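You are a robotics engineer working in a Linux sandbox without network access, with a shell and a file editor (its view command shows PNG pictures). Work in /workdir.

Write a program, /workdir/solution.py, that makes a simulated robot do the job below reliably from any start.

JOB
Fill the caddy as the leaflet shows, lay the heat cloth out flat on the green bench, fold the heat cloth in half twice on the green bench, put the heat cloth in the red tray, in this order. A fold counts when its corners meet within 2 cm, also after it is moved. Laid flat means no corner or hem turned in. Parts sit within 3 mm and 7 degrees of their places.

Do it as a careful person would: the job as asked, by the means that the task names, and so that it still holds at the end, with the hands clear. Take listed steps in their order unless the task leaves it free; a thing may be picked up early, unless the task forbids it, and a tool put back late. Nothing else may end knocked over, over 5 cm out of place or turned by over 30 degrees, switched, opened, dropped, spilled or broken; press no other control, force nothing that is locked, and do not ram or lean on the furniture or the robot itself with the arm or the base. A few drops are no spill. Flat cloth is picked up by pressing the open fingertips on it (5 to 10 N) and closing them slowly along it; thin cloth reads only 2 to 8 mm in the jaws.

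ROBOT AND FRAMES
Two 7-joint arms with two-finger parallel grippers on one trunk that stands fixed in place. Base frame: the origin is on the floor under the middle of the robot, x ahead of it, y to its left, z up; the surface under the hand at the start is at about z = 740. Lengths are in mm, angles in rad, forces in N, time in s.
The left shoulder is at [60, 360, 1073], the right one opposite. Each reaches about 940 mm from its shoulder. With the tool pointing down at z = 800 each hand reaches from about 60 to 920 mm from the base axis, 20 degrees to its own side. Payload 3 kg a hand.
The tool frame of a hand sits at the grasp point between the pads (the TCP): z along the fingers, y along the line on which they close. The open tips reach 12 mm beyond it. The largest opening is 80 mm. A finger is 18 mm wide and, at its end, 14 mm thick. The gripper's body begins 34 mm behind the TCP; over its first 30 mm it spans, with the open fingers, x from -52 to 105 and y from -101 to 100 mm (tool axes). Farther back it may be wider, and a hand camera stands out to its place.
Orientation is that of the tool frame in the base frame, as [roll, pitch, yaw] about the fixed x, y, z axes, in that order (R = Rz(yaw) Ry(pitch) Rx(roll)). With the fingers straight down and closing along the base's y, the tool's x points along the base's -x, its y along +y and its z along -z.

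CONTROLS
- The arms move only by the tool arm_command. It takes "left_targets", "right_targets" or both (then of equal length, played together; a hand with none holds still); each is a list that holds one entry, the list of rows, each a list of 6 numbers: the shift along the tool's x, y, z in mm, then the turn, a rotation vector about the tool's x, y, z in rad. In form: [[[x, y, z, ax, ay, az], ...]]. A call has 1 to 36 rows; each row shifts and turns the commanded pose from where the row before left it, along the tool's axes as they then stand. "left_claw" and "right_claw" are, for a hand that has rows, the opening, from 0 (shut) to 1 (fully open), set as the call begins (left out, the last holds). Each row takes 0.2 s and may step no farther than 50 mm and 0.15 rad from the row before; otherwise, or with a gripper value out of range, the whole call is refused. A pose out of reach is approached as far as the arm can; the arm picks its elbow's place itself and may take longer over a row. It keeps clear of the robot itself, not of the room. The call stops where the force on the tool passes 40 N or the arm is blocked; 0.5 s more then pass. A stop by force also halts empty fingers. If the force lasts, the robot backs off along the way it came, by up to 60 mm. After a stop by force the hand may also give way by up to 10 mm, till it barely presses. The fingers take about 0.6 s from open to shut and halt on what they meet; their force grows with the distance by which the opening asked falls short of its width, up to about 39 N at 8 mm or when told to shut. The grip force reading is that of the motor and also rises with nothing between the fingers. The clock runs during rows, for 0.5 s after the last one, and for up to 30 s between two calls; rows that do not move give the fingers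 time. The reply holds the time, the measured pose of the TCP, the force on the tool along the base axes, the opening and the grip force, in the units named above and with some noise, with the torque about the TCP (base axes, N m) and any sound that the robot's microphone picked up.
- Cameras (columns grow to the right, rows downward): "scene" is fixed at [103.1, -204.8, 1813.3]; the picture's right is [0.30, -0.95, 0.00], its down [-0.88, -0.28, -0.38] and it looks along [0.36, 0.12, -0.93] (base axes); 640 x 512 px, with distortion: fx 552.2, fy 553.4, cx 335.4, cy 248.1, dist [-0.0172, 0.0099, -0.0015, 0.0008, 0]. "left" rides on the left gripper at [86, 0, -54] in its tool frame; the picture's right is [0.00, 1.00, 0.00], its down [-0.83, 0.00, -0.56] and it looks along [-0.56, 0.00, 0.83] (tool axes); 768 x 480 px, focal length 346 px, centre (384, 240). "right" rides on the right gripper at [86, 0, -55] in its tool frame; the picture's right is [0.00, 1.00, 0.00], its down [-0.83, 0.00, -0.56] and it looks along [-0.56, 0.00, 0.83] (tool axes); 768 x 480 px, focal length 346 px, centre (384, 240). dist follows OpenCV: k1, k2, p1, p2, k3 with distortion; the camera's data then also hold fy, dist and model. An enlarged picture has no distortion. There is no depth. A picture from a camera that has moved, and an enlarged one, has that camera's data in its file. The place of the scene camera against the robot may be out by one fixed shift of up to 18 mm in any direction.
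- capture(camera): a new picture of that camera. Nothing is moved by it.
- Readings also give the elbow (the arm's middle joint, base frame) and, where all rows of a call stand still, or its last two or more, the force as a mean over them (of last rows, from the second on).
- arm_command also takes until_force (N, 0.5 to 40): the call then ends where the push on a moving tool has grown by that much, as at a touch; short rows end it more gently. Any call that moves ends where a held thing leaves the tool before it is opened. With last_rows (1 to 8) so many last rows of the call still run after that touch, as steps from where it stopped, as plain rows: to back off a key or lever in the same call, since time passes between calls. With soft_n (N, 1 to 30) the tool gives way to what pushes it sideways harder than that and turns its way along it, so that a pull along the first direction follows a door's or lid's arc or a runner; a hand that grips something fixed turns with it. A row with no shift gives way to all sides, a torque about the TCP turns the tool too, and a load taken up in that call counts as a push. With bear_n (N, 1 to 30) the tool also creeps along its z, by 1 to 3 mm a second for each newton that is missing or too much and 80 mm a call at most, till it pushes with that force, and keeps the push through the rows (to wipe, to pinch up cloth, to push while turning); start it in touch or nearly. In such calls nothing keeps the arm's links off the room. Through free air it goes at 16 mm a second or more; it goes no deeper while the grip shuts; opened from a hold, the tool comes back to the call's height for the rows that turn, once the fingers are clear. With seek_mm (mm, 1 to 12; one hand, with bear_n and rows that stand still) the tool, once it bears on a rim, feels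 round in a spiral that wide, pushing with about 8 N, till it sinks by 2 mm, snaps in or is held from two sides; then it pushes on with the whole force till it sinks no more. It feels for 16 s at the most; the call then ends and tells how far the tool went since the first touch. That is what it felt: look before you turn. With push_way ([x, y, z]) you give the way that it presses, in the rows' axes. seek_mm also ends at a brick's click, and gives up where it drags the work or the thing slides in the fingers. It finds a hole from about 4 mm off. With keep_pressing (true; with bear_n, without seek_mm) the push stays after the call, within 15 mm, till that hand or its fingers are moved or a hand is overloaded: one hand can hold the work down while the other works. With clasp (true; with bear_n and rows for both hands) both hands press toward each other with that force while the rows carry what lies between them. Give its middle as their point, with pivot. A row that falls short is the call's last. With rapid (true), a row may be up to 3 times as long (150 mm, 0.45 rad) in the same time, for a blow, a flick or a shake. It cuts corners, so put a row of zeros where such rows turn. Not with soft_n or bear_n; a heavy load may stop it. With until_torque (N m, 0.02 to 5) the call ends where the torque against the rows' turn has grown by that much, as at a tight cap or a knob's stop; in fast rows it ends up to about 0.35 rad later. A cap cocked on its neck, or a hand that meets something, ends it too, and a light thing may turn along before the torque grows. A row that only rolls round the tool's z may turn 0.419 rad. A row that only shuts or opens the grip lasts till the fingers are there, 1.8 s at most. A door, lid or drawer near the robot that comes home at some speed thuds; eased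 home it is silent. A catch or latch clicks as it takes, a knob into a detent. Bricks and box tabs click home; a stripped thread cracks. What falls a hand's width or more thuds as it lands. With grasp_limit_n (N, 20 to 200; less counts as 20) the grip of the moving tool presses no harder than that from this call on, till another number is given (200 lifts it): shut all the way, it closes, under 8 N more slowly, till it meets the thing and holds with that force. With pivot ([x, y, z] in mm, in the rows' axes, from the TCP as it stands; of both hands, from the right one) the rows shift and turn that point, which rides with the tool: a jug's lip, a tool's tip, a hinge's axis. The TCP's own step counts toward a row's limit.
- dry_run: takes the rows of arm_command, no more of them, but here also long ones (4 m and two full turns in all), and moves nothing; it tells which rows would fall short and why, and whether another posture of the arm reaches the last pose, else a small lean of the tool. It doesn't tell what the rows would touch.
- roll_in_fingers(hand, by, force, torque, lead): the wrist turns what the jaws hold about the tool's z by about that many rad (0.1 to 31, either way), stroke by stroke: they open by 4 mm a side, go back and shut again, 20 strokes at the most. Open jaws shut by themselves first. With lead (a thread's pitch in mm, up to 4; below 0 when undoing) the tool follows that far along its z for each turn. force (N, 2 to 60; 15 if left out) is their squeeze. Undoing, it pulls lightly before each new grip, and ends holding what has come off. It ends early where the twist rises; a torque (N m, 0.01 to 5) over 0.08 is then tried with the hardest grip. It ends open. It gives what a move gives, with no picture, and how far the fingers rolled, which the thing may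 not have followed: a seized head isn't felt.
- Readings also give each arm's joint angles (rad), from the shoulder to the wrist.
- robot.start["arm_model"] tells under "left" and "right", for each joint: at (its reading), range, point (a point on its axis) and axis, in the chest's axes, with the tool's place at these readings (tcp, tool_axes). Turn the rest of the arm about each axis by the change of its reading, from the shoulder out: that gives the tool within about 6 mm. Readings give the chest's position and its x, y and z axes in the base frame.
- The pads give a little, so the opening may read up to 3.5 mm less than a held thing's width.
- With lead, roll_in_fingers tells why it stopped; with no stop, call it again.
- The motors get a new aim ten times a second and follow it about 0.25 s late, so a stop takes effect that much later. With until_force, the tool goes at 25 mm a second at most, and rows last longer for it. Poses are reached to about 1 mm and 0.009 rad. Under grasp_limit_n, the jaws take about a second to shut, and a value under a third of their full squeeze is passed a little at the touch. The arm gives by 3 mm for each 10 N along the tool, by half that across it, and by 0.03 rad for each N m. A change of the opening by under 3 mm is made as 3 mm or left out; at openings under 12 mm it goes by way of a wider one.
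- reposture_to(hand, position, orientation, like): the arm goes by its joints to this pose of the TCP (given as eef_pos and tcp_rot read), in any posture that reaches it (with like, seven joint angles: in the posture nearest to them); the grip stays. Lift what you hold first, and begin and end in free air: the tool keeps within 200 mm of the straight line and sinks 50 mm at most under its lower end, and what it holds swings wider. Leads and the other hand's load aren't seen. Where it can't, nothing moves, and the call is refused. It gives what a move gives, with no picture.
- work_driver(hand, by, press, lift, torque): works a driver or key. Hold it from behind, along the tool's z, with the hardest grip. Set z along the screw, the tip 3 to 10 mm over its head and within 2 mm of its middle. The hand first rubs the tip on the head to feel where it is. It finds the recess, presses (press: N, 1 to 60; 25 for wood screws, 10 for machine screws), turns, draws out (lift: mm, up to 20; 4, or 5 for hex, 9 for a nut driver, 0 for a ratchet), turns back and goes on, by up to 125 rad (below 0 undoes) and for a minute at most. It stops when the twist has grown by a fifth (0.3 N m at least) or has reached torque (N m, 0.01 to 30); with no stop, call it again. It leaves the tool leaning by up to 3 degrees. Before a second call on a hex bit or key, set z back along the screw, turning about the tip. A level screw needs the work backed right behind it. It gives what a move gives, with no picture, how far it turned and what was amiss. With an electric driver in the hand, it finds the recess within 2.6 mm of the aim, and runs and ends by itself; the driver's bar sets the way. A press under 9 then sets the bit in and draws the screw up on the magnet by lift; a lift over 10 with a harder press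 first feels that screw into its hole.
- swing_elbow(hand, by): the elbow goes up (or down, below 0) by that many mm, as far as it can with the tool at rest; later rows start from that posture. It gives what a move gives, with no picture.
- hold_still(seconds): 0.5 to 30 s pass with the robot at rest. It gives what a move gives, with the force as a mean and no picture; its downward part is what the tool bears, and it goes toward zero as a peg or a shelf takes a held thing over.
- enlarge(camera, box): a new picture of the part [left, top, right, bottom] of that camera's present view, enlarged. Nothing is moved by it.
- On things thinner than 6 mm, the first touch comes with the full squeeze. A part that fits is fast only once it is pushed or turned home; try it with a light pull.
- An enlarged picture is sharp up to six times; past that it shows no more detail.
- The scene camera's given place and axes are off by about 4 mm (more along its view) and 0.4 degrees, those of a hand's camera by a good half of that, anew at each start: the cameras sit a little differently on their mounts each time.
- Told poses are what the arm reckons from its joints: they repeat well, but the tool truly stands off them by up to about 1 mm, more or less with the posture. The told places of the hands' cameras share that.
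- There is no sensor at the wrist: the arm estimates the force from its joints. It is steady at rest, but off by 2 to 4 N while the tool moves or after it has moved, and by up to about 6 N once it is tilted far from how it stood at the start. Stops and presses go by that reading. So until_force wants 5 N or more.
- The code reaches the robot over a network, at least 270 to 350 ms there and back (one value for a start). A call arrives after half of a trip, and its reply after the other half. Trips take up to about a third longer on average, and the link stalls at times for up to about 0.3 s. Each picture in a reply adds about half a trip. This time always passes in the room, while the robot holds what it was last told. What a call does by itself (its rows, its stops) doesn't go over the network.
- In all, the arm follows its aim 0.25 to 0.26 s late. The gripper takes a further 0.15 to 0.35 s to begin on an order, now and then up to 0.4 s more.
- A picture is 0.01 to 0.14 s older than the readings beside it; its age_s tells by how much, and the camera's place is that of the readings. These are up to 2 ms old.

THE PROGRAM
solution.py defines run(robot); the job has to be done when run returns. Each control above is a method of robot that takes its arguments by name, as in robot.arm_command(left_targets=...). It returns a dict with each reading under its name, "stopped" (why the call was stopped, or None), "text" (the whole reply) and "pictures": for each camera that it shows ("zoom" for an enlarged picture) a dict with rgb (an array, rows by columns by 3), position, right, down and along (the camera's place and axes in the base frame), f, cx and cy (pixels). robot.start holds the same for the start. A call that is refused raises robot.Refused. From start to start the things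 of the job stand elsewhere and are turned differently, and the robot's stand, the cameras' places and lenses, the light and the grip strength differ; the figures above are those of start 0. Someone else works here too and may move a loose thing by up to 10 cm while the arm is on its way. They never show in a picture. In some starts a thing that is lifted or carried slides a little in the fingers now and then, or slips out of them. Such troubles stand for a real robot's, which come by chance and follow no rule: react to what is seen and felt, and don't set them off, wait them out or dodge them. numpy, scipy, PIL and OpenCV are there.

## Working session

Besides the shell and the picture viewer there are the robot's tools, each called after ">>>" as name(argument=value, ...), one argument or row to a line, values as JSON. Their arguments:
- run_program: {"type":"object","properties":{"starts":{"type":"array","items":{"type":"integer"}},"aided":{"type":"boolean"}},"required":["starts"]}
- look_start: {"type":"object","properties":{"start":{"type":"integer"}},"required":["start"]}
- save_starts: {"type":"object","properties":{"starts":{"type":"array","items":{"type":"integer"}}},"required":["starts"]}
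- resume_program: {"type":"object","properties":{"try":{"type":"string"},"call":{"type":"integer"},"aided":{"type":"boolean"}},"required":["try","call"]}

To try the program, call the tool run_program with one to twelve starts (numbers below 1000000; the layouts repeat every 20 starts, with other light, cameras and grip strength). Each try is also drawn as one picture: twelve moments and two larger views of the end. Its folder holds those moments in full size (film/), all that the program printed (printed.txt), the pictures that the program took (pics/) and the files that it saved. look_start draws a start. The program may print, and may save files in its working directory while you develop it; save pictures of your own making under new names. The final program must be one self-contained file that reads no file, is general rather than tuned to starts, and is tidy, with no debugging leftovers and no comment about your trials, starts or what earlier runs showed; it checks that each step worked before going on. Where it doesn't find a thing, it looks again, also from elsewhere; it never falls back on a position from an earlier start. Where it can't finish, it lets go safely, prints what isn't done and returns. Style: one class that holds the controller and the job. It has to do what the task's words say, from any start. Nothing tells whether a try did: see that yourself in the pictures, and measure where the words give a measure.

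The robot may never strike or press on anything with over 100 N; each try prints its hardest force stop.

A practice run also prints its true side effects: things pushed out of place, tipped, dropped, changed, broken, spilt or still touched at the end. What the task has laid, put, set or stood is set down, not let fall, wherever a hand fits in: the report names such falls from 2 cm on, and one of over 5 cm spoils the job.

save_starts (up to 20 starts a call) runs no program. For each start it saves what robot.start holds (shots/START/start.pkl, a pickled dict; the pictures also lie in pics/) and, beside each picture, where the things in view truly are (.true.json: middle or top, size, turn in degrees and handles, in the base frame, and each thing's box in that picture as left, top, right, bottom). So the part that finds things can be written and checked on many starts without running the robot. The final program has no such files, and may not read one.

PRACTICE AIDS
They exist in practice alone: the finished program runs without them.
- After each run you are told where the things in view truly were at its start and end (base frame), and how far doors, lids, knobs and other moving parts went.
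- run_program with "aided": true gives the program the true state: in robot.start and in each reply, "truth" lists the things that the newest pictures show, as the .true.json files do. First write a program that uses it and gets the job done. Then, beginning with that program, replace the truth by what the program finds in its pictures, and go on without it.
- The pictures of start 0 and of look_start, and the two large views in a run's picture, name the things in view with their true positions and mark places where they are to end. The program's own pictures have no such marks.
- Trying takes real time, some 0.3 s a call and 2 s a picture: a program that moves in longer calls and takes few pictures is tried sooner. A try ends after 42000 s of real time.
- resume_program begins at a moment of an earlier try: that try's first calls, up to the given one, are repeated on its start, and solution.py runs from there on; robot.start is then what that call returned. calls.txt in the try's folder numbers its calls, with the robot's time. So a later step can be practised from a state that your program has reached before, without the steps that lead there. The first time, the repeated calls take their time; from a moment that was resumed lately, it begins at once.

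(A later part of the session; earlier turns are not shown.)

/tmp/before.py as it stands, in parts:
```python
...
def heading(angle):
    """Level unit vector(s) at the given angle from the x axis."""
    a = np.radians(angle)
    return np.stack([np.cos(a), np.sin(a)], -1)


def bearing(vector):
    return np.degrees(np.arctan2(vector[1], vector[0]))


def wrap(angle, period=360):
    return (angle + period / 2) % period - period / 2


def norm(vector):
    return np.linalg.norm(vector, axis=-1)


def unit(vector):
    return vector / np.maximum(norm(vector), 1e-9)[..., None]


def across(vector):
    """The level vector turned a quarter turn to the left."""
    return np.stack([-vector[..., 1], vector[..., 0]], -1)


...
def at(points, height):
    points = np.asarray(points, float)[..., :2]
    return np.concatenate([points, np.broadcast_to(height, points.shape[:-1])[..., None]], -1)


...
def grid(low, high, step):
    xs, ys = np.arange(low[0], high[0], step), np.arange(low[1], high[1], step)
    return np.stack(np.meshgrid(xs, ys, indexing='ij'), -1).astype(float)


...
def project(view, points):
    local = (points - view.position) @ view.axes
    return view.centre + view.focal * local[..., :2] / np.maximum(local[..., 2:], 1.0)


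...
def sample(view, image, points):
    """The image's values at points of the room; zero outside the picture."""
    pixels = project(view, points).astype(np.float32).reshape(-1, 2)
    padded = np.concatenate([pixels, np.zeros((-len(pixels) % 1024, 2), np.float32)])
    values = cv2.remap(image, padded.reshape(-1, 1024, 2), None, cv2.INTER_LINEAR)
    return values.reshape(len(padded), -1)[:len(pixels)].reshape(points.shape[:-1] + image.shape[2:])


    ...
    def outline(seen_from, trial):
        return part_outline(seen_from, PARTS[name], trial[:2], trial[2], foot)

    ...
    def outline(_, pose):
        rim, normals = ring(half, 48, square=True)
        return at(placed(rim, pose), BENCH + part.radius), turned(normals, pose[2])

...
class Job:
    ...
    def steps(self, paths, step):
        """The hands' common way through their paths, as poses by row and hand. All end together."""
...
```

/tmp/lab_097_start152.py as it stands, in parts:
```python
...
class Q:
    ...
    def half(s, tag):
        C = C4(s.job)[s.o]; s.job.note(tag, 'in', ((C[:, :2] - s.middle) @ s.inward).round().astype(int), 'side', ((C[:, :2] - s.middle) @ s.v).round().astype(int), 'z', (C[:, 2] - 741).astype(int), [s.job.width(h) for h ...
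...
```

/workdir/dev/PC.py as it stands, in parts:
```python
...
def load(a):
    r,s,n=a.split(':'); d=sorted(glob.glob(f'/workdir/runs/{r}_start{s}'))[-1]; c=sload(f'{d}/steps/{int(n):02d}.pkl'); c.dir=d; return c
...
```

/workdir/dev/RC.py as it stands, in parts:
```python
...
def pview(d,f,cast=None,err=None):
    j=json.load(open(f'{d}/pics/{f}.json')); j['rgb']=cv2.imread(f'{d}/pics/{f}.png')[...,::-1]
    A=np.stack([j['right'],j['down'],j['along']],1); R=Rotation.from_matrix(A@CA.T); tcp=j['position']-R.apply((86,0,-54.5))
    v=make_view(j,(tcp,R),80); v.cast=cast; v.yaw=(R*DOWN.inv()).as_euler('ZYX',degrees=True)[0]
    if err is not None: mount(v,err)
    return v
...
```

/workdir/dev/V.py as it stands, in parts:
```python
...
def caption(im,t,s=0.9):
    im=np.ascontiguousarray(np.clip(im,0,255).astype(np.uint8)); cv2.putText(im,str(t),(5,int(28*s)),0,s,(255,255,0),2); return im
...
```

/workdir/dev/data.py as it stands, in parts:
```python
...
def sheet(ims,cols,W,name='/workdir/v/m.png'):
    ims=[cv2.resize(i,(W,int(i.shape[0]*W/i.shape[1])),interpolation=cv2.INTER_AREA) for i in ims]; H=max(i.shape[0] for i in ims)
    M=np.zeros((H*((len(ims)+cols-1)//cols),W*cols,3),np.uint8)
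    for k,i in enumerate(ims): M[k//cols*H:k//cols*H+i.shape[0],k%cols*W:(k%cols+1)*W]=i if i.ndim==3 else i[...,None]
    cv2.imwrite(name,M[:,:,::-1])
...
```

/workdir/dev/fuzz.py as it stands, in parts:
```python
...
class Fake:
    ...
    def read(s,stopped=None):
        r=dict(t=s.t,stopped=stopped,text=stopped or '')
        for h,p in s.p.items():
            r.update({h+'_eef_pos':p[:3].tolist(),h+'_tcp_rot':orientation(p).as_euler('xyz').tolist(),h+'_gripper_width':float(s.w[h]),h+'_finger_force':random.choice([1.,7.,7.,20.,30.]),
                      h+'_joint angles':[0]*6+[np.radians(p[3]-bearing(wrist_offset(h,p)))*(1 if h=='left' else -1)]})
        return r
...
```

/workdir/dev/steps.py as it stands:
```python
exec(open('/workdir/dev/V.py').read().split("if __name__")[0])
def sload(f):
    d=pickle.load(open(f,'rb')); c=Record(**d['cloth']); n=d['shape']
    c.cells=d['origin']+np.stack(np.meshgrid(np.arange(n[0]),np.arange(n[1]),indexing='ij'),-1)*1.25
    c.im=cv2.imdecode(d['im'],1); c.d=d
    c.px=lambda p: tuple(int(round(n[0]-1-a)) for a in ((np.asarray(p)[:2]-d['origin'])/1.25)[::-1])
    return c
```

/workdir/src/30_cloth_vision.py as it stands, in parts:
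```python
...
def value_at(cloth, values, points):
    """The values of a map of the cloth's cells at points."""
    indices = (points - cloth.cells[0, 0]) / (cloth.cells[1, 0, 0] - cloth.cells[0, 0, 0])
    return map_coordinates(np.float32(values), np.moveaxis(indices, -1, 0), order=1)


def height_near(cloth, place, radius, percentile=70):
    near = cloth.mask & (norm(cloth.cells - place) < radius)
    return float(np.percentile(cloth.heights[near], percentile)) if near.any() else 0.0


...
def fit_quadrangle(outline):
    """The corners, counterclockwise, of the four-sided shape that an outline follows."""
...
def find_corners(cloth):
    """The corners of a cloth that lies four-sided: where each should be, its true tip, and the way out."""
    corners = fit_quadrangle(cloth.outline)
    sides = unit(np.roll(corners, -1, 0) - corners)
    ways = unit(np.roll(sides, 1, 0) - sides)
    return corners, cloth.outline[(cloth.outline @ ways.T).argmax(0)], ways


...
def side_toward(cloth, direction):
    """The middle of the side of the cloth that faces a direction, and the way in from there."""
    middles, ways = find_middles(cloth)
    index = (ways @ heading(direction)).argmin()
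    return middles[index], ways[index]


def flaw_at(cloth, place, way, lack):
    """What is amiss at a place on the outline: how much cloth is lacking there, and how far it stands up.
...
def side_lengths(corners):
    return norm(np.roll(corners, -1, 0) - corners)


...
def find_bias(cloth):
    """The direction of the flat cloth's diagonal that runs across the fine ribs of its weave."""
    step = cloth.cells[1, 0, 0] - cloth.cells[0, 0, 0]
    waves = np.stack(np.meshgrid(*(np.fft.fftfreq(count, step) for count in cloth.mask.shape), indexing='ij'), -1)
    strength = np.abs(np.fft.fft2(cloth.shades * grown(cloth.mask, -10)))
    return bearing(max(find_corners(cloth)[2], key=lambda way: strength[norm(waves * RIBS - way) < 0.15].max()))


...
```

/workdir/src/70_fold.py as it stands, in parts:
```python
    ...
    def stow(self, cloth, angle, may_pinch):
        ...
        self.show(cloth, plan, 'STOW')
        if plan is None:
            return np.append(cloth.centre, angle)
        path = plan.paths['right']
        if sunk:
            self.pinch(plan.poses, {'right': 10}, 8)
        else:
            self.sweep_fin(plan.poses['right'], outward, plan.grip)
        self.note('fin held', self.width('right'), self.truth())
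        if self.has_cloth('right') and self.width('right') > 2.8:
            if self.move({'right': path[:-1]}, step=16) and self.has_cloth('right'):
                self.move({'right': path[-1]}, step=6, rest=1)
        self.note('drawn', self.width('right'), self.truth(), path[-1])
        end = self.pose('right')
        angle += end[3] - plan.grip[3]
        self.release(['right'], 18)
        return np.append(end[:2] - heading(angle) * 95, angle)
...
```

View /workdir/v/m.png

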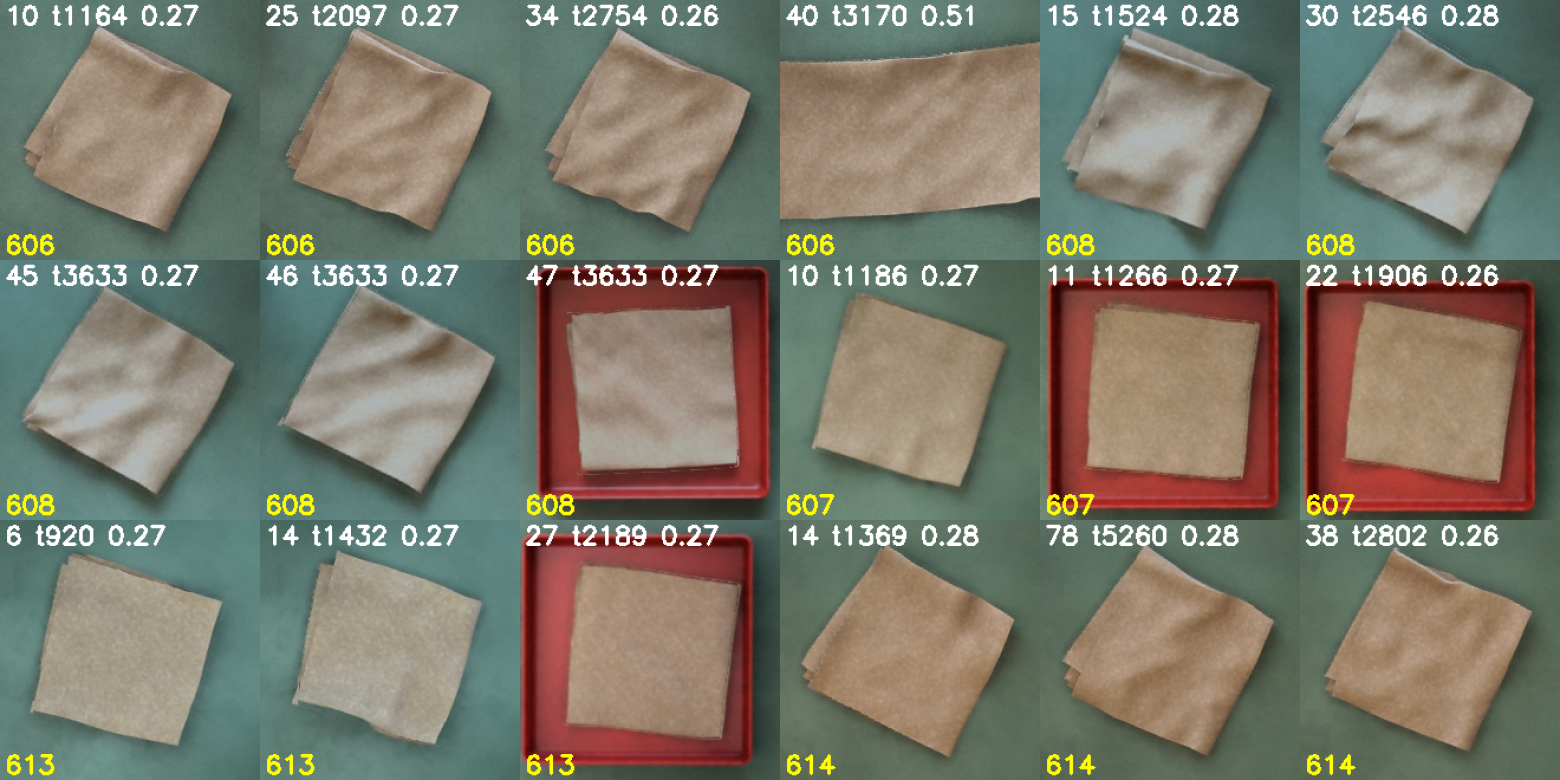

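```bash
cd /workdir && cat > dev/FAN.py <<'E'
import glob,re,sys,numpy as np
lo=int(sys.argv[1]); want=sys.argv[2]; rows=[]
for f in sorted(glob.glob('/workdir/runs/1[4-9]?_start*/log.txt')):
    run=f.split('/')[3]
    if int(run[:3])<lo: continue
    q=s=p=half=None
    for l in open(f):
        m=re.search(r'FOLDED 330.0 \w+ \[(.*?)\] \[(.*?)\].*\[(.*?)\]\)',l)
        if m: half=np.array(m[1].split(),float).astype(int).tolist(), m[3]
        m=re.search(r'quarter to \[(.*?)\] \[(.*?)\] \[(.*?)\]',l)
        if m: q=[np.array(x.split(),float) for x in m.groups()]; s=[]; slips=0
        m=re.search(r"pinch \[\('right', \((.*?)\), ([\d.]+), ([\d.]+)\)\]",l)
        if m: p=m.groups()
        m=re.search(r'soft ([\d.]+) ([\d.]+)',l)
        if m and q: s.append(m[1]+'/'+m[2])
        if 'left the tool' in l and q: slips+=1
        m=re.search(r'stack 0 (-?\d+) (\[.*?\]) (\[.*?\]) \[.*?\] (\d+) (\d+) ([\d.]+)',l)
        if m and m[1]==want and q: rows.append((int(m[5]),f"{run[:3]}/{run[9:]} D{m[4]}/{m[5]} {re.sub(' +',' ',m[2]+m[3])} end{q[0][2]:.0f} yaw{q[1][3]:.0f} lean{q[1][4]:.0f} pinch {p[1]}/{p[2]} soft {' '.join(s)} w{m[6]} sl{slips} half {half[0]} {half[1]}".replace(', ',',')))
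for r in sorted(rows): print(r[1])
E
python dev/FAN.py 162 -45
```

```text
166/491 D12/3 [-2 0 -1 -2][0 0 0 2] end-70 yaw177 lean22 pinch 3.8/27.8 soft 5.5/4.1 w4.8 sl1 half [167,168,336,342] 8,12
169/572 D8/4 [-4 0 0 -3][3 0 1 2] end-70 yaw184 lean22 pinch 3.0/41.3 soft 5.3/6.5 w4.6 sl1 half [169,170,338,340] 4,7
163/464 D7/6 [-2 0 2 1][5 0 0 5] end-70 yaw4 lean22 pinch 4.0/22.8 soft 5.6/4.0 w4.7 sl1 half [168,168,336,339] 5,11
166/485 D12/6 [ 0 0 1 -4][0 0 0 3] end-65 yaw169 lean22 pinch 4.1/23.1 soft 5.7/3.5 w4.6 sl1 half [169,170,337,340] 2,7
166/488 D7/6 [-3 0 -1 -3][ 4 0 -2 1] end-70 yaw176 lean22 pinch 3.0/42.7 soft 5.2/7.5 w4.8 sl1 half [170,170,338,338] 4,15
170/594 D7/6 [-3 0 1 -2][4 0 3 6] end-70 yaw-1 lean22 pinch 3.7/26.1 soft 5.5/5.0 w4.4 sl0 half [169,170,339,339] 6,6
162/430 D10/7 [1 0 5 0][ 4 0 -2 2] end200 yaw181 lean-22 pinch 3.4/40.8 soft 5.3/7.0 w4.2 sl2 half [166,169,335,338] 2,8
169/571 D9/8 [4 0 7 1][ 2 0 -5 0] end-70 yaw2 lean22 pinch 3.9/26.2 soft 5.6/3.7 w4.8 sl1 half [169,170,337,338] 5,6
169/574 D10/9 [-1 0 5 3][ 4 0 -2 1] end-70 yaw-2 lean22 pinch 3.5/33.3 soft 5.6/5.0 w4.7 sl2 half [169,170,339,339] 2,5
167/497 D10/10 [-2 0 5 1][ 4 0 -4 -4] end-60 yaw183 lean22 pinch 3.5/30.7 soft 5.5/5.7 w4.6 sl2 half [167,170,337,342] 2,8
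163/466 D14/11 [ -3 0 -4 -11][2 0 0 4] end-70 yaw182 lean22 pinch 3.2/37.3 soft 5.0/6.4 w4.3 sl4 half [168,168,335,340] 8,10
167/499 D12/11 [-4 0 5 2][ 3 0 -4 0] end-70 yaw-0 lean22 pinch 4.2/21.4 soft 6.1/3.2 w5.0 sl1 half [168,169,333,339] 8,8
166/486 D12/12 [0 0 9 4][ 0 0 -8 -2] end-70 yaw2 lean22 pinch 5.0/5.2 soft 4.7/8.8 w4.3 sl2 half [168,170,334,340] 7,8
167/496 D12/12 [5 0 8 4][-3 0 -8 -4] end-70 yaw-4 lean22 pinch 4.0/27.8 soft 5.5/5.9 w4.8 sl1 half [167,168,337,337] 4,5
170/597 D13/12 [-5 0 -1 -6][ 8 0 4 11] end-60 yaw1 lean22 pinch 3.8/25.5 soft 5.1/6.5 w4.6 sl1 half [167,167,336,337] 10,10
163/478 D13/13 [-3 0 -5 -6][ 3 0 8 11] end-70 yaw-2 lean22 pinch 3.6/30.4 soft 5.3/6.3 w4.4 sl2 half [167,169,337,339] 8,8
163/461 D15/14 [-7 0 6 -6][ 2 0 -5 -1] end-70 yaw164 lean22 pinch 3.4/29.3 soft 5.2/6.7 w4.7 sl3 half [168,170,336,337] 3,8
163/469 D14/14 [-1 0 -3 -5][ 4 0 11 13] end-70 yaw-2 lean22 pinch 4.2/22.2 soft 6.1/5.4 w4.8 sl1 half [168,170,336,339] 3,4
166/484 D16/14 [ -3 0 -6 -11][2 0 5 9] end-70 yaw184 lean22 pinch 3.7/36.4 soft 5.3/5.4 w4.6 sl1 half [169,170,334,338] 4,17
167/492 D18/14 [-1 0 4 -1][ 3 0 -10 -4] end-65 yaw182 lean22 pinch 3.5/36.7 soft 5.1/6.7 w4.7 sl1 half [164,170,333,337] 5,5
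169/576 D18/15 [ 7 0 11 9][ -3 0 -10 -3] end-70 yaw2 lean22 pinch 3.6/38.1 soft 3.6/37.9 4.4/16.2 5.2/5.2 w4.4 sl4 half [168,168,334,340] 8,13
162/453 D17/16 [ 6 0 12 13][ -4 0 -11 -8] end200 yaw203 lean-22 pinch 3.8/31.0 soft 5.7/5.3 w4.9 sl1 half [169,170,338,340] 6,8
163/472 D19/17 [-1 0 8 2][ 2 0 -13 -10] end-65 yaw176 lean22 pinch 3.3/35.0 soft 5.6/5.0 w4.7 sl1 half [170,170,335,343] 5,13
166/489 D21/20 [ 2 0 16 12][ -2 0 -11 -3] end-70 yaw1 lean11 pinch 4.4/20.5 soft 5.8/4.6 w3.7 sl1 half [167,170,335,340] 6,7
162/433 D25/24 [-5 0 13 11][ 3 0 -13 -10] end200 yaw201 lean-22 pinch 4.3/25.6 soft 5.8/6.2 w5.0 sl2 half [167,169,338,339] 9,11
163/466 D25/24 [ -7 0 -1 -17][ 9 0 -6 12] end-70 yaw6 lean22 pinch 3.6/34.6 soft 5.4/5.3 w4.7 sl1 half [169,169,335,343] 3,9
162/428 D29/26 [ -3 0 -17 -4][ 3 0 -19 -1] end-70 yaw-4 lean22 pinch 4.2/22.7 soft 5.7/3.4 w4.6 sl1 half [168,170,338,338] 2,52
162/450 D27/27 [14 0 22 15][ -8 0 -16 -13] end200 yaw179 lean-22 pinch 4.0/21.7 soft 5.5/3.1 w4.8 sl1 half [168,169,335,338] 2,8
169/571 D35/35 [-10 0 18 6][ 10 0 -12 -7] end-70 yaw2 lean22 pinch 3.9/27.5 soft 5.5/4.2 w4.8 sl0 half [165,169,333,338] 8,21
```

```bash
cd /workdir && (OMP_NUM_THREADS=1 python dev/RC.py 171_start604 171_start609 171_start615 > /tmp/rc.txt 2>&1 &); for s in 604 605 606 608 609 611 612 614 607 613 610 615; do echo -n "$s: "; awk '$4=="hold_still" && $1>1{printf "%d(%d) ", $2, $1}' runs/171_start$s/calls.txt; echo; done; ls -t dev/run_*.py | head -12; OMP_NUM_THREADS=1 python dev/RC.py 171_start606; python - <<'E'
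import sys; exec(open('/workdir/dev/steps.py').read())
for s in (604,605,606,608,609,611,612,614):
    out=[]; prev=None
    for f in sorted(glob.glob(f'/workdir/runs/171_start{s}/steps/*.pkl')):
        c=sload(f)
        if prev is not None and .5<prev.share<.56 and c.share<.3:
            q=fit_quadrangle(prev.outline); L=side_lengths(q); i=L.argmax()
            out.append((f[-6:-4],round(c.d['t']),'bias',round(wrap(find_bias(c),180)),'half at',prev.centre.round().tolist(),round(wrap(bearing(q[(i+1)%4]-q[i]),180)),round(wrap(find_bias(prev),180)),np.sort(side_lengths(fit_quadrangle(c.outline))).round().tolist()))
        prev=c
    for o in out: print(s,*o)
E
```

```text
604: 614(289) 618(291) 
605: 767(332) 772(334) 
606: 979(413) 983(415) 1835(746) 1838(748) 2536(1034) 2540(1036) 3315(1358) 3319(1360) 
608: 1344(596) 1348(598) 2320(1005) 2324(1007) 3432(1459) 3437(1461) 
609: 611(288) 616(290) 
611: 847(364) 852(366) 
612: 843(367) 847(369) 
614: 1169(488) 1174(490) 2565(1015) 2570(1017) 5002(1919) 5007(1921) 
607: 984(425) 989(427) 1697(712) 1701(714) 
613: 737(306) 742(308) 1214(500) 1218(502) 1222(504) 1227(506) 1974(797) 1978(799) 
610: 853(370) 856(372) 
615: 688(304) 692(306) 
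dev/run_all.py
dev/run_all2.py
dev/run_lab4.py
dev/run_lab3.py
dev/run_x.py
dev/run_lab2.py
dev/run_draws.py
dev/run_var.py
dev/run_slant.py
dev/run_force.py
dev/run_relays.py
dev/run_fold.py
604 06 781 bias 21 half at [567.0, -150.0] 89 44 [166.0, 168.0, 169.0, 170.0]
605 07 955 bias 30 half at [567.0, -127.0] -85 50 [168.0, 168.0, 169.0, 171.0]
606 10 1164 bias 19 half at [492.0, -12.0] 4 -41 [166.0, 167.0, 176.0, 179.0]
606 24 2058 bias 21 half at [526.0, -89.0] -85 51 [163.0, 167.0, 172.0, 174.0]
606 34 2754 bias 20 half at [527.0, -91.0] -87 49 [164.0, 168.0, 174.0, 174.0]
606 45 3523 bias 17 half at [528.0, -90.0] -84 52 [165.0, 165.0, 170.0, 170.0]
608 15 1524 bias 23 half at [570.0, -10.0] 88 43 [168.0, 170.0, 174.0, 187.0]
608 30 2546 bias 17 half at [565.0, -10.0] -87 49 [167.0, 167.0, 175.0, 187.0]
608 45 3633 bias 15 half at [490.0, -10.0] 88 44 [169.0, 170.0, 170.0, 175.0]
609 04 783 bias 19 half at [605.0, -68.0] -89 46 [165.0, 168.0, 169.0, 173.0]
611 07 1029 bias 17 half at [526.0, -69.0] 74 29 [167.0, 167.0, 171.0, 179.0]
612 07 1024 bias 21 half at [434.0, -71.0] 90 44 [165.0, 167.0, 169.0, 169.0]
614 14 1369 bias 17 half at [567.0, -87.0] 87 41 [165.0, 166.0, 176.0, 187.0]
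614 38 2802 bias 20 half at [568.0, -93.0] 87 43 [167.0, 169.0, 169.0, 173.0]
614 78 5260 bias 18 half at [564.0, -90.0] 90 45 [166.0, 167.0, 178.0, 187.0]
```

```bash
cd /workdir && cat > dev/FIN3.py <<'E'
import sys; A=sys.argv[1:]; sys.argv=sys.argv[:1]; __name__='x'; exec(open('/workdir/dev/RC.py').read())
ims=[]
for a in A:
    s,k=a.split(':'); d=f'/workdir/runs/171_start{s}'; c=sload(f'{d}/steps/{int(k):02d}.pkl'); n=int([l for l in open(d+'/rc.txt') if l.startswith(k+' ')][0].split()[2])
    angle,twist=-70,-45; corners=fit_quadrangle(c.outline); corner,outward=corners[(corners@heading(angle)).argmax()],-side_toward(c,angle+twist)[1]; angle=bearing(outward)-twist
    foot=corner-heading(angle-twist)*19-outward*14
    print(a,'h',height_near(c,foot,9),'profile out',[int(value_at(c,c.heights,(foot+outward*o)[None])[0]) for o in range(-24,20,4)],'along',[int(value_at(c,c.heights,(foot+heading(angle-twist)*o)[None])[0]) for o in range(-30,20,6)])
    for m in (n,n+2):
        v=pview(d,f'{m:03d}_zoom'); x,y=project(v,at(foot,750)).round().astype(int); ims.append(caption(cv2.resize(v.rgb[y-45:y+45,x-45:x+45],None,fx=3,fy=3,interpolation=cv2.INTER_CUBIC),a,0.6))
sheet(ims,6,270)
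E
python dev/FIN3.py 614:38 614:39 614:40 604:6 609:4 611:7 612:7 605:7 606:45
```

```text
614:38 h 14.099998474121094 profile out [10, 9, 8, 8, 8, 8, 15, 14, 12, 8, 3] along [17, 17, 14, 13, 13, 15, 15, 11, 8]
614:39 h 8.0 profile out [8, 8, 10, 9, 8, 8, 8, 8, 5, 3, 0] along [7, 7, 7, 6, 8, 8, 8, 7, 5]
614:40 h 8.0 profile out [8, 9, 10, 9, 7, 7, 9, 8, 6, 3, 0] along [10, 8, 7, 8, 9, 9, 8, 7, 4]
604:6 h 13.0 profile out [6, 5, 6, 6, 6, 6, 14, 12, 10, 7, 3] along [9, 7, 15, 17, 15, 14, 11, 7, 4]
609:4 h 17.0 profile out [8, 8, 9, 9, 9, 9, 17, 14, 12, 8, 6] along [14, 14, 18, 17, 17, 17, 16, 13, 9]
611:7 h 17.0 profile out [6, 6, 7, 8, 8, 9, 19, 17, 15, 11, 6] along [14, 14, 12, 9, 16, 19, 17, 13, 10]Traceback (most recent call last):
  File "/workdir/dev/FIN3.py", line 9, in <module>
    v=pview(d,f'{m:03d}_zoom'); x,y=project(v,at(foot,750)).round().astype(int); ims.append(caption(cv2.resize(v.rgb[y-45:y+45,x-45:x+45],None,fx=3,fy=3,interpolation=cv2.INTER_CUBIC),a,0.6))
  File "<string>", line 5, in pview
FileNotFoundError: [Errno 2] No such file or directory: '/workdir/runs/171_start611/pics/432_zoom.json'
```

View /workdir/v/m.png

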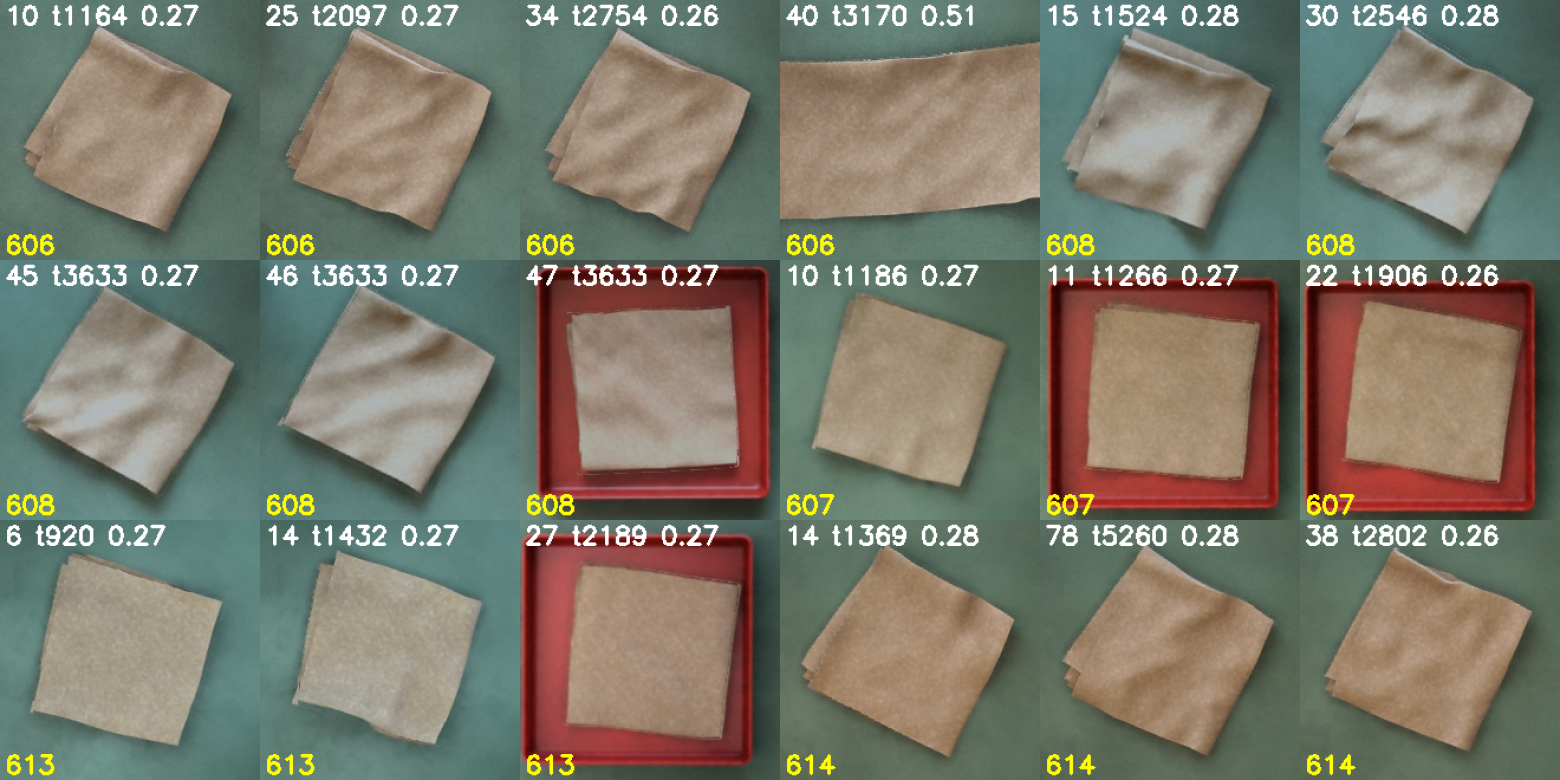

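```bash
cd /workdir && awk '$2>2650 && $2<2860{printf "%s:%.1f%s ", $1, $2-p, ($4=="arm_command"?"":substr($4,1,3))} {p=$2}' runs/171_start614/calls.txt; echo; echo; awk '$2>670{printf "%s:%.1f%s ", $1, $2-p, ($4=="arm_command"?"":substr($4,1,3))} {p=$2}' runs/171_start604/calls.txt; echo; grep -h -A2 "fin held" runs/1[56789]?_start*/log.txt | grep -E "fin held|move|drawn" | cut -c1-60 | awk '{print $2,$3,$4,($2=="move"?$10 $11:"")}' | sed 's/(\[\[.*//' | tr '\n' ';' | sed 's/fin held/F/g; s/drawn/d/g' | cut -c1-2500
```

```text
1045:2.0 1046:5.2 1047:0.3cap 1048:2.8 1049:0.3cap 1050:4.0 1051:0.3dry 1052:5.9 1053:1.8 1054:1.8 1055:1.4 1056:1.5 1057:1.4 1058:1.4 1059:1.5 1060:1.2 1061:6.1 1062:2.1 1063:1.4 1064:2.3 1065:5.4 1066:5.6 1067:0.3enl 1068:2.4 1069:0.3enl 1070:2.3 1071:0.3enl 1072:3.5 1073:0.4enl 1074:6.0 1075:0.4dry 1076:5.9 1077:1.8 1078:1.8 1079:1.4 1080:1.4 1081:1.9 1082:1.4 1083:1.3 1084:1.3 1085:6.0 1086:2.7 1087:2.0 1088:1.4 1089:1.5 1090:2.0 1091:5.3 1092:5.4 1093:0.3enl 1094:2.3 1095:0.3enl 1096:2.4 1097:0.3enl 1098:3.4 1099:0.4enl 1100:5.4 1101:4.6 1102:3.4 1103:1.8 1104:1.4 1105:2.1 1106:5.2 1107:0.3cap 1108:2.8 1109:0.3cap 1110:3.9 1111:1.0 1112:2.0rep 1113:2.0 1114:0.4dry 1115:6.0 1116:2.4 1117:2.9 1118:1.4 1119:1.7 1120:1.5 1121:6.2 1122:1.6 1123:1.6 1124:1.8 1125:1.4 1126:2.0 1127:5.3 1128:5.6 1129:0.3enl 1130:2.4 1131:0.3enl 1132:2.3 1133:0.4enl 

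307:5.4 308:0.3enl 309:2.4 310:0.3enl 311:2.4 312:0.3enl 313:3.4 314:0.4enl 315:5.4 316:4.4 317:3.4 318:3.6 319:1.4 320:2.1 321:5.2 322:0.3cap 323:2.8 324:0.2cap 325:4.1 326:0.3dry 327:5.8 328:1.8 329:1.8 330:1.4 331:1.4 332:1.9 333:1.4 334:1.8 335:1.2 336:1.6 337:8.0 338:1.0 339:2.8 340:2.8 341:1.4 342:2.1 343:7.4 344:0.3enl 345:2.8 346:0.3enl 347:2.3 348:0.4enl 349:3.4 350:0.4enl 351:4.8 352:1.0 353:2.1rep 354:2.2 
F 7.8 ;d 2.9 ;F 3.2 ;d 3.1 ;F 3.4 ;d 3.4 ;F 4.0 ;d 4.0 ;F 5.1 ;d 5.1 ;F 3.9 ;d 3.8 ;F 4.0 ;d 4.0 ;F 3.7 ;d 3.3 ;F 0.0 ;d 0.0 ;F 3.7 ;d 1.9 ;F 3.9 ;d 3.6 ;F 3.6 ;d 3.6 ;F 3.9 ;d 3.9 ;F 4.2 ;d 4.2 ;F 3.3 ;d 3.3 ;F 0.0 ;d 0.0 ;F 6.7 ;d 2.5 ;F 3.5 ;d 3.4 ;F 4.3 ;d 4.0 ;F 3.9 ;d 3.9 ;F 4.1 ;d 3.7 ;F 3.6 ;d 3.6 ;F 4.0 ;d 4.0 ;F 0.0 ;d 0.0 ;F 4.2 ;d 4.2 ;F 5.3 ;d 4.9 ;F 4.2 ;d 3.9 ;F 4.1 ;d 4.1 ;F 0.0 ;d 0.0 ;F 0.0 ;d 0.0 ;F 5.3 ;d 5.2 ;F 5.0 ;d 4.9 ;F 3.9 ;d 3.7 ;F 4.2 ;d 4.2 ;F 3.6 ;d 3.6 ;F 0.0 ;d 0.0 ;F 5.0 ;d 4.7 ;F 4.8 ;d 4.6 ;F 0.0 ;d 0.0 ;F 5.1 ;d 5.1 ;F 4.3 ;d 4.3 ;F 3.7 ;d 3.7 ;F 0.0 ;d 0.0 ;F 5.5 ;d 5.3 ;F 4.0 ;d 4.0 ;F 3.9 ;d 3.9 ;F 4.2 ;d 4.2 ;F 0.0 ;d 0.0 ;F 4.2 ;d 4.2 ;F 4.3 ;d 4.2 ;F 3.9 ;d 3.7 ;F 3.6 ;d 3.6 ;F 0.0 ;d 0.0 ;F 0.0 ;d 0.0 ;F 5.2 ;d 4.1 ;F 0.0 ;d 0.0 ;F 0.0 ;d 0.0 ;F 3.3 ;d 1.9 ;F 3.8 ;d 3.8 ;F 3.4 ;d 3.4 ;F 3.8 ;d 3.8 ;F 11.8 ;d 11.9 ;F 3.1 ;d 3.1 ;F 3.8 ;d 3.8 ;F 3.9 ;d 3.9 ;F 3.6 ;d 3.6 ;F 4.1 ;d 3.9 ;F 4.0 ;d 3.8 ;F 4.0 ;d 4.0 ;F 4.0 ;d 4.0 ;
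```

```bash
cd /workdir && cat > dev/EAR.py <<'E'
# outcomes of rubs on corner dog-ears in logged runs
import glob,re,sys,numpy as np,pickle
from types import SimpleNamespace as Record
rows=[]
for f in sorted(glob.glob('/workdir/runs/1[3-9]?_start*/log.txt')):
    run=f.split('/')[3]; prev=None; step=None; flipped=False; rub=False
    for l in open(f):
        if 'ATTEMPT' in l: flipped=False
        if '] lay ' in l and l.strip().endswith('True'): flipped=True
        m=re.search(r'STEP (\d+)',l)
        if m: step=int(m[1])
        if '] rubbed' in l: rub=True
        if '] flaws' in l:
            F=[(np.array(x[:2],float),int(x[2]),int(x[3]),int(x[4]),x[5]) for x in re.findall(r"\(\(\[ *(-?[\d.]+), *(-?[\d.]+)\]\), (-?\d+), (-?\d+), (-?\d+), '(T?)'",l)]
            if rub and prev:
                try: p=pickle.load(open(f[:-7]+f'steps/{step:02d}.pkl','rb'))['plan']; tr=p.track
                except Exception: prev=F; rub=False; continue
                e=p.pinches[p.hand].place; a=min(prev,key=lambda x:np.linalg.norm(x[0]-e)); b=[x for x in F if np.linalg.norm(x[0]-a[0])<35]
                b=max(b,key=lambda x:x[1]) if b else (0,0,0,0,''); kind='stroke' if tr[0,2]-tr[:,2].min()<4 else 'press'
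                if a[1]>=12: rows.append((kind,flipped,a[1:],b[1:3],run[:3]+'/'+run[9:]))
            prev=F; rub=False
for k in ('stroke','press'):
    for fl in (True,False):
        print(k,fl,' '.join(f"{r[2][0]},{r[2][1]}{r[2][3]}>{r[3][0]},{r[3][1]}" for r in sorted(rows,key=lambda r:r[2][1]) if r[0]==k and r[1]==fl))
E
python dev/EAR.py
```

```text
stroke True 20,5>0,0 26,7>0,0 13,7>0,0 16,9>0,0 17,10T>18,9 22,10T>22,5 14,11>6,10 23,11T>10,27 13,12>0,0 17,12T>8,17 14,13T>16,14 19,15T>7,17
stroke False 13,1>6,12 26,3>19,2 15,3>12,3 27,3>0,0 39,3>28,4 22,3>14,5 31,3>0,0 14,3>15,4 13,3>0,0 18,3>10,3 13,3>13,2 12,3>13,4 31,3>27,3 16,4>15,7 22,4>33,5 23,4>0,0 14,4>0,0 13,4>13,2 30,4>0,0 12,4>0,0 14,4>14,3 33,4>32,4 31,4>31,3 13,4>12,3 18,4>18,5 33,4>0,0 41,4>32,5 15,5>14,5 35,5>0,0 22,5>0,0 19,5>0,0 29,5>28,4 43,5>0,0 22,5>0,0 12,5>0,0 17,5>0,0 42,5>0,0 28,5>25,3 27,5>22,5 13,5>11,6 20,5>0,0 26,6>24,2 32,6>33,3 30,6>26,7 22,6>22,6 16,6>15,6 17,6>0,0 14,6>0,0 13,6>11,13 29,6>0,0 12,6>0,0 19,6>19,8 13,6>0,0 19,6>14,11 21,6>20,4 19,7>15,4 19,7>17,12 18,7>16,12 18,7>0,0 13,7>10,7 16,7>2,14 24,7>0,0 43,7>29,6 19,7>0,0 14,7>16,9 29,7>26,6 17,7>15,6 20,7>0,0 17,7>18,5 12,7>13,5 14,8>0,0 12,8>10,7 12,8>0,0 12,8>0,0 28,8>0,0 14,8>0,0 56,8>37,11 13,8>0,0 28,8>24,7 15,8>14,7 12,8>10,6 16,8>0,0 20,8>19,9 45,8>0,0 17,8>4,14 26,8>0,0 30,8>0,0 12,8>13,7 27,9T>0,0 40,9>35,11 13,9T>12,9 25,9>25,8 13,9>5,10 12,9>0,0 13,9>0,0 13,9>0,0 12,9>13,9 25,10T>41,10 59,10T>0,0 16,10T>12,6 18,10T>9,17 16,10>0,0 47,10T>50,10 16,10>16,6 13,10>0,0 13,10>0,0 20,11T>15,10 37,11T>40,10 21,11T>75,12 12,11>5,11 22,12T>15,3 70,12T>0,0 15,12>7,12 27,12T>9,21 67,12T>0,0 12,12>4,13 12,12>3,10 75,12T>89,10 33,12T>0,0 41,12T>0,0 16,12>0,0 15,12>3,15 17,13T>10,17 44,14T>0,0 38,14T>37,11 67,14T>0,0 31,15T>26,14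 60,15T>59,14 17,15>7,9 22,15>0,0 34,15T>27,5 15,15T>6,13 59,15>0,0 36,15T>30,11 12,15>0,0 14,15>6,15 31,17T>10,21 26,17T>0,0 16,17>0,0 18,17T>0,0 25,17T>21,10 33,17T>30,13 13,17T>0,0 36,17T>0,0 40,19T>0,0 51,19T>16,8 27,19T>27,9 28,19T>15,12 18,19T>5,14 46,19T>0,0 20,19T>7,20 66,21T>0,0 59,29T>0,0 13,29T>0,0
press True 15,19T>15,10 57,21T>85,11 18,21T>17,15
press False 22,3>27,5 16,3>0,0 14,3>9,5 13,3>0,0 16,4>14,6 20,4>0,0 33,5>34,3 33,5>37,6 22,5>21,5 19,6>15,4 34,6>33,4 25,6>21,4 16,6>13,4 15,7>13,6 14,7>11,7 15,7>10,13 14,7>14,5 12,7>15,6 14,7>0,0 28,7>0,0 12,7>12,8 13,7>0,0 13,7>11,7 51,8>49,10 18,8>14,8 16,8>13,8 15,9T>16,8 19,9T>15,9 15,9T>0,0 19,9T>17,7 39,9T>0,0 33,9T>51,9 13,9T>21,8 15,9T>15,10 16,9T>39,6 16,10T>0,0 16,10T>11,10 12,10T>0,0 17,10T>16,6 18,10T>16,10 17,10T>17,10 17,10T>15,7 19,10T>17,9 12,10T>10,12 12,10T>14,10 24,10T>31,13 51,10T>0,0 18,10T>16,11 20,10T>18,15 59,10T>0,0 12,10T>15,10 15,11T>14,11 18,11T>18,11 15,11T>9,11 17,11T>15,13 24,11T>16,6 24,11T>0,0 63,11T>56,4 16,11T>15,7 14,11T>23,4 26,11T>13,4 20,11T>11,15 16,11T>14,9 20,11T>20,8 30,11T>0,0 23,11T>21,10 30,11T>22,7 14,12T>17,13 16,12T>15,11 14,12T>12,9 62,12T>51,8 16,12T>14,12 14,12T>13,12 15,12T>17,13 14,12T>0,0 25,12T>9,15 15,12T>28,13 13,12T>12,10 17,12T>10,11 12,12T>19,6 15,12T>0,0 33,12T>18,6 15,12T>14,13 12,12T>16,8 14,12T>18,14 15,12T>12,12 15,13T>16,7 14,13T>0,0 19,13T>16,10 14,13T>16,8 13,13T>10,8 13,13T>0,0 56,13T>0,0 22,13T>12,8 19,13T>19,6 40,13T>30,7 17,13T>15,12 64,13T>63,10 18,13T>19,10 13,13T>20,9 16,13T>8,10 12,13T>13,5 18,14T>14,8 14,14T>0,0 20,14T>18,11 15,14T>12,15 18,14T>17,9 14,14T>0,0 12,14T>0,0 12,14T>2,10 12,14T>14,10 16,14T>20,8 40,14T>33,8 17,15T>0,0 13,15T>0,0 12,15T>15,7 15,15T>17,8 15,15T>30,10 15,15T>11,6 32,15T>32,7 15,15T>0,0 15,15T>0,0 17,15T>0,0 13,15T>0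,0 19,15T>22,8 13,15T>0,0 12,15T>0,0 15,15T>15,5 12,15T>0,0 15,15T>29,14 37,15T>0,0 12,15T>17,13 64,15T>64,10 44,15T>0,0 12,17T>0,0 12,17T>0,0 15,17T>0,0 15,17T>4,10 12,17T>0,0 15,17T>0,0 14,17T>0,0 14,17T>17,8 29,17T>23,12 13,17T>0,0 18,17T>0,0 13,17T>8,11 33,17T>0,0 33,17T>34,10 13,17T>11,12 12,17T>0,0 18,17T>0,0 16,17T>0,0 12,17T>0,0 30,17T>23,14 16,17T>20,11 23,17T>0,17 19,17T>14,11 13,18T>0,0 27,18T>26,10 27,19T>30,9 27,19T>17,17 31,19T>20,17 36,19T>0,0 14,19T>0,0 13,19T>21,11 66,19T>64,13 34,19T>24,10 25,19T>20,10 22,20T>21,11 15,21T>17,9 13,21T>7,11 27,21T>19,15 14,21T>0,0 13,21T>0,0 49,21T>26,11 33,23T>18,7 26,23T>5,19 32,24T>20,10 38,29T>0,0 18,29T>0,0 13,37T>0,0 23,41T>18,14 21,55T>0,0
```

```bash
cd /workdir && cat > dev/TOP1.py <<'E'
import sys; k=int(sys.argv[1]); sys.argv=sys.argv[:1]; exec(open('/workdir/dev/steps.py').read())
out=[]; F=sorted(f for f in glob.glob('/workdir/runs/1[2-7]?_start*/steps/*.pkl'))[k::2]
for f in F:
    try: c=sload(f)
    except Exception: continue
    if c.share<.85 or not c.d['truth']: continue
    X=np.array(c.d['truth']['own_corners']); corners,tips,ways=find_corners(c)
    if side_lengths(corners).min()<300: continue
    d,i=KDTree(c.outline).query(corners)
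    for co,dd,ii,w in zip(corners,d,i,ways):
        if not 12<dd<60 or value_at(c,c.mask,co[None])[0]>.5: continue
        p=c.outline[ii]; fl=flaw_at(c,p,unit(co-p+10*w),dd); x=X[norm(X[:,:2]-p).argmin()]
        g=c.im[::-1,::-1].astype(np.float32); pts=p+grid((-70,-56),(26,56),1.0)@np.array([fl.way,across(fl.way)])
        out.append(dict(f=f,flaw=fl,tip=((x[:2]-p)@fl.way,(x[:2]-p)@across(fl.way),x[2]-740),im=np.dstack([value_at(c,g[...,j],pts) for j in range(3)]),mask=value_at(c,c.mask,pts)>.5,h=value_at(c,c.heights,pts)))
pickle.dump(out,open(f'/tmp/top{k}.pkl','wb')); print(len(F),len(out))
E
(OMP_NUM_THREADS=1 python dev/TOP1.py 0 &) ; time OMP_NUM_THREADS=1 python dev/TOP1.py 1; sleep 3; cat > dev/TOP2.py <<'E'
exec(open('/workdir/dev/steps.py').read())
D=pickle.load(open('/tmp/top0.pkl','rb'))+pickle.load(open('/tmp/top1.pkl','rb'))
for d in D: d['lab']='out' if d['tip'][0]>-3 else 'top' if d['tip'][2]>2.6 else 'under'
if __name__=='__main__':
    from collections import Counter; print(Counter((d['lab'],bool(d['flaw'].tent),bool(d['flaw'].height>=9)) for d in D))
    import random; random.seed(1); ims=[]
    for lab in ('top','under'):
        S=[d for d in D if d['lab']==lab and d['flaw'].height>=7]
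        for d in random.sample(S,min(len(S),20)): ims.append(caption(cv2.resize(d['im'],None,fx=2,fy=2),f"{lab[0]} {d['flaw'].lack:.0f},{d['flaw'].height:.0f} z{d['tip'][2]:.0f}",.7))
    sheet(ims,10,156)
E
python dev/TOP2.py
```

```text
1743 290
1743 314
Counter({('under', False, False): 143, ('under', True, True): 122, ('top', True, True): 118, ('out', True, True): 76, ('out', False, False): 69, ('top', False, True): 33, ('top', False, False): 33, ('out', False, True): 9, ('under', False, True): 1})
real	0m28.214s
user	0m13.637s
sys	0m3.526s
```

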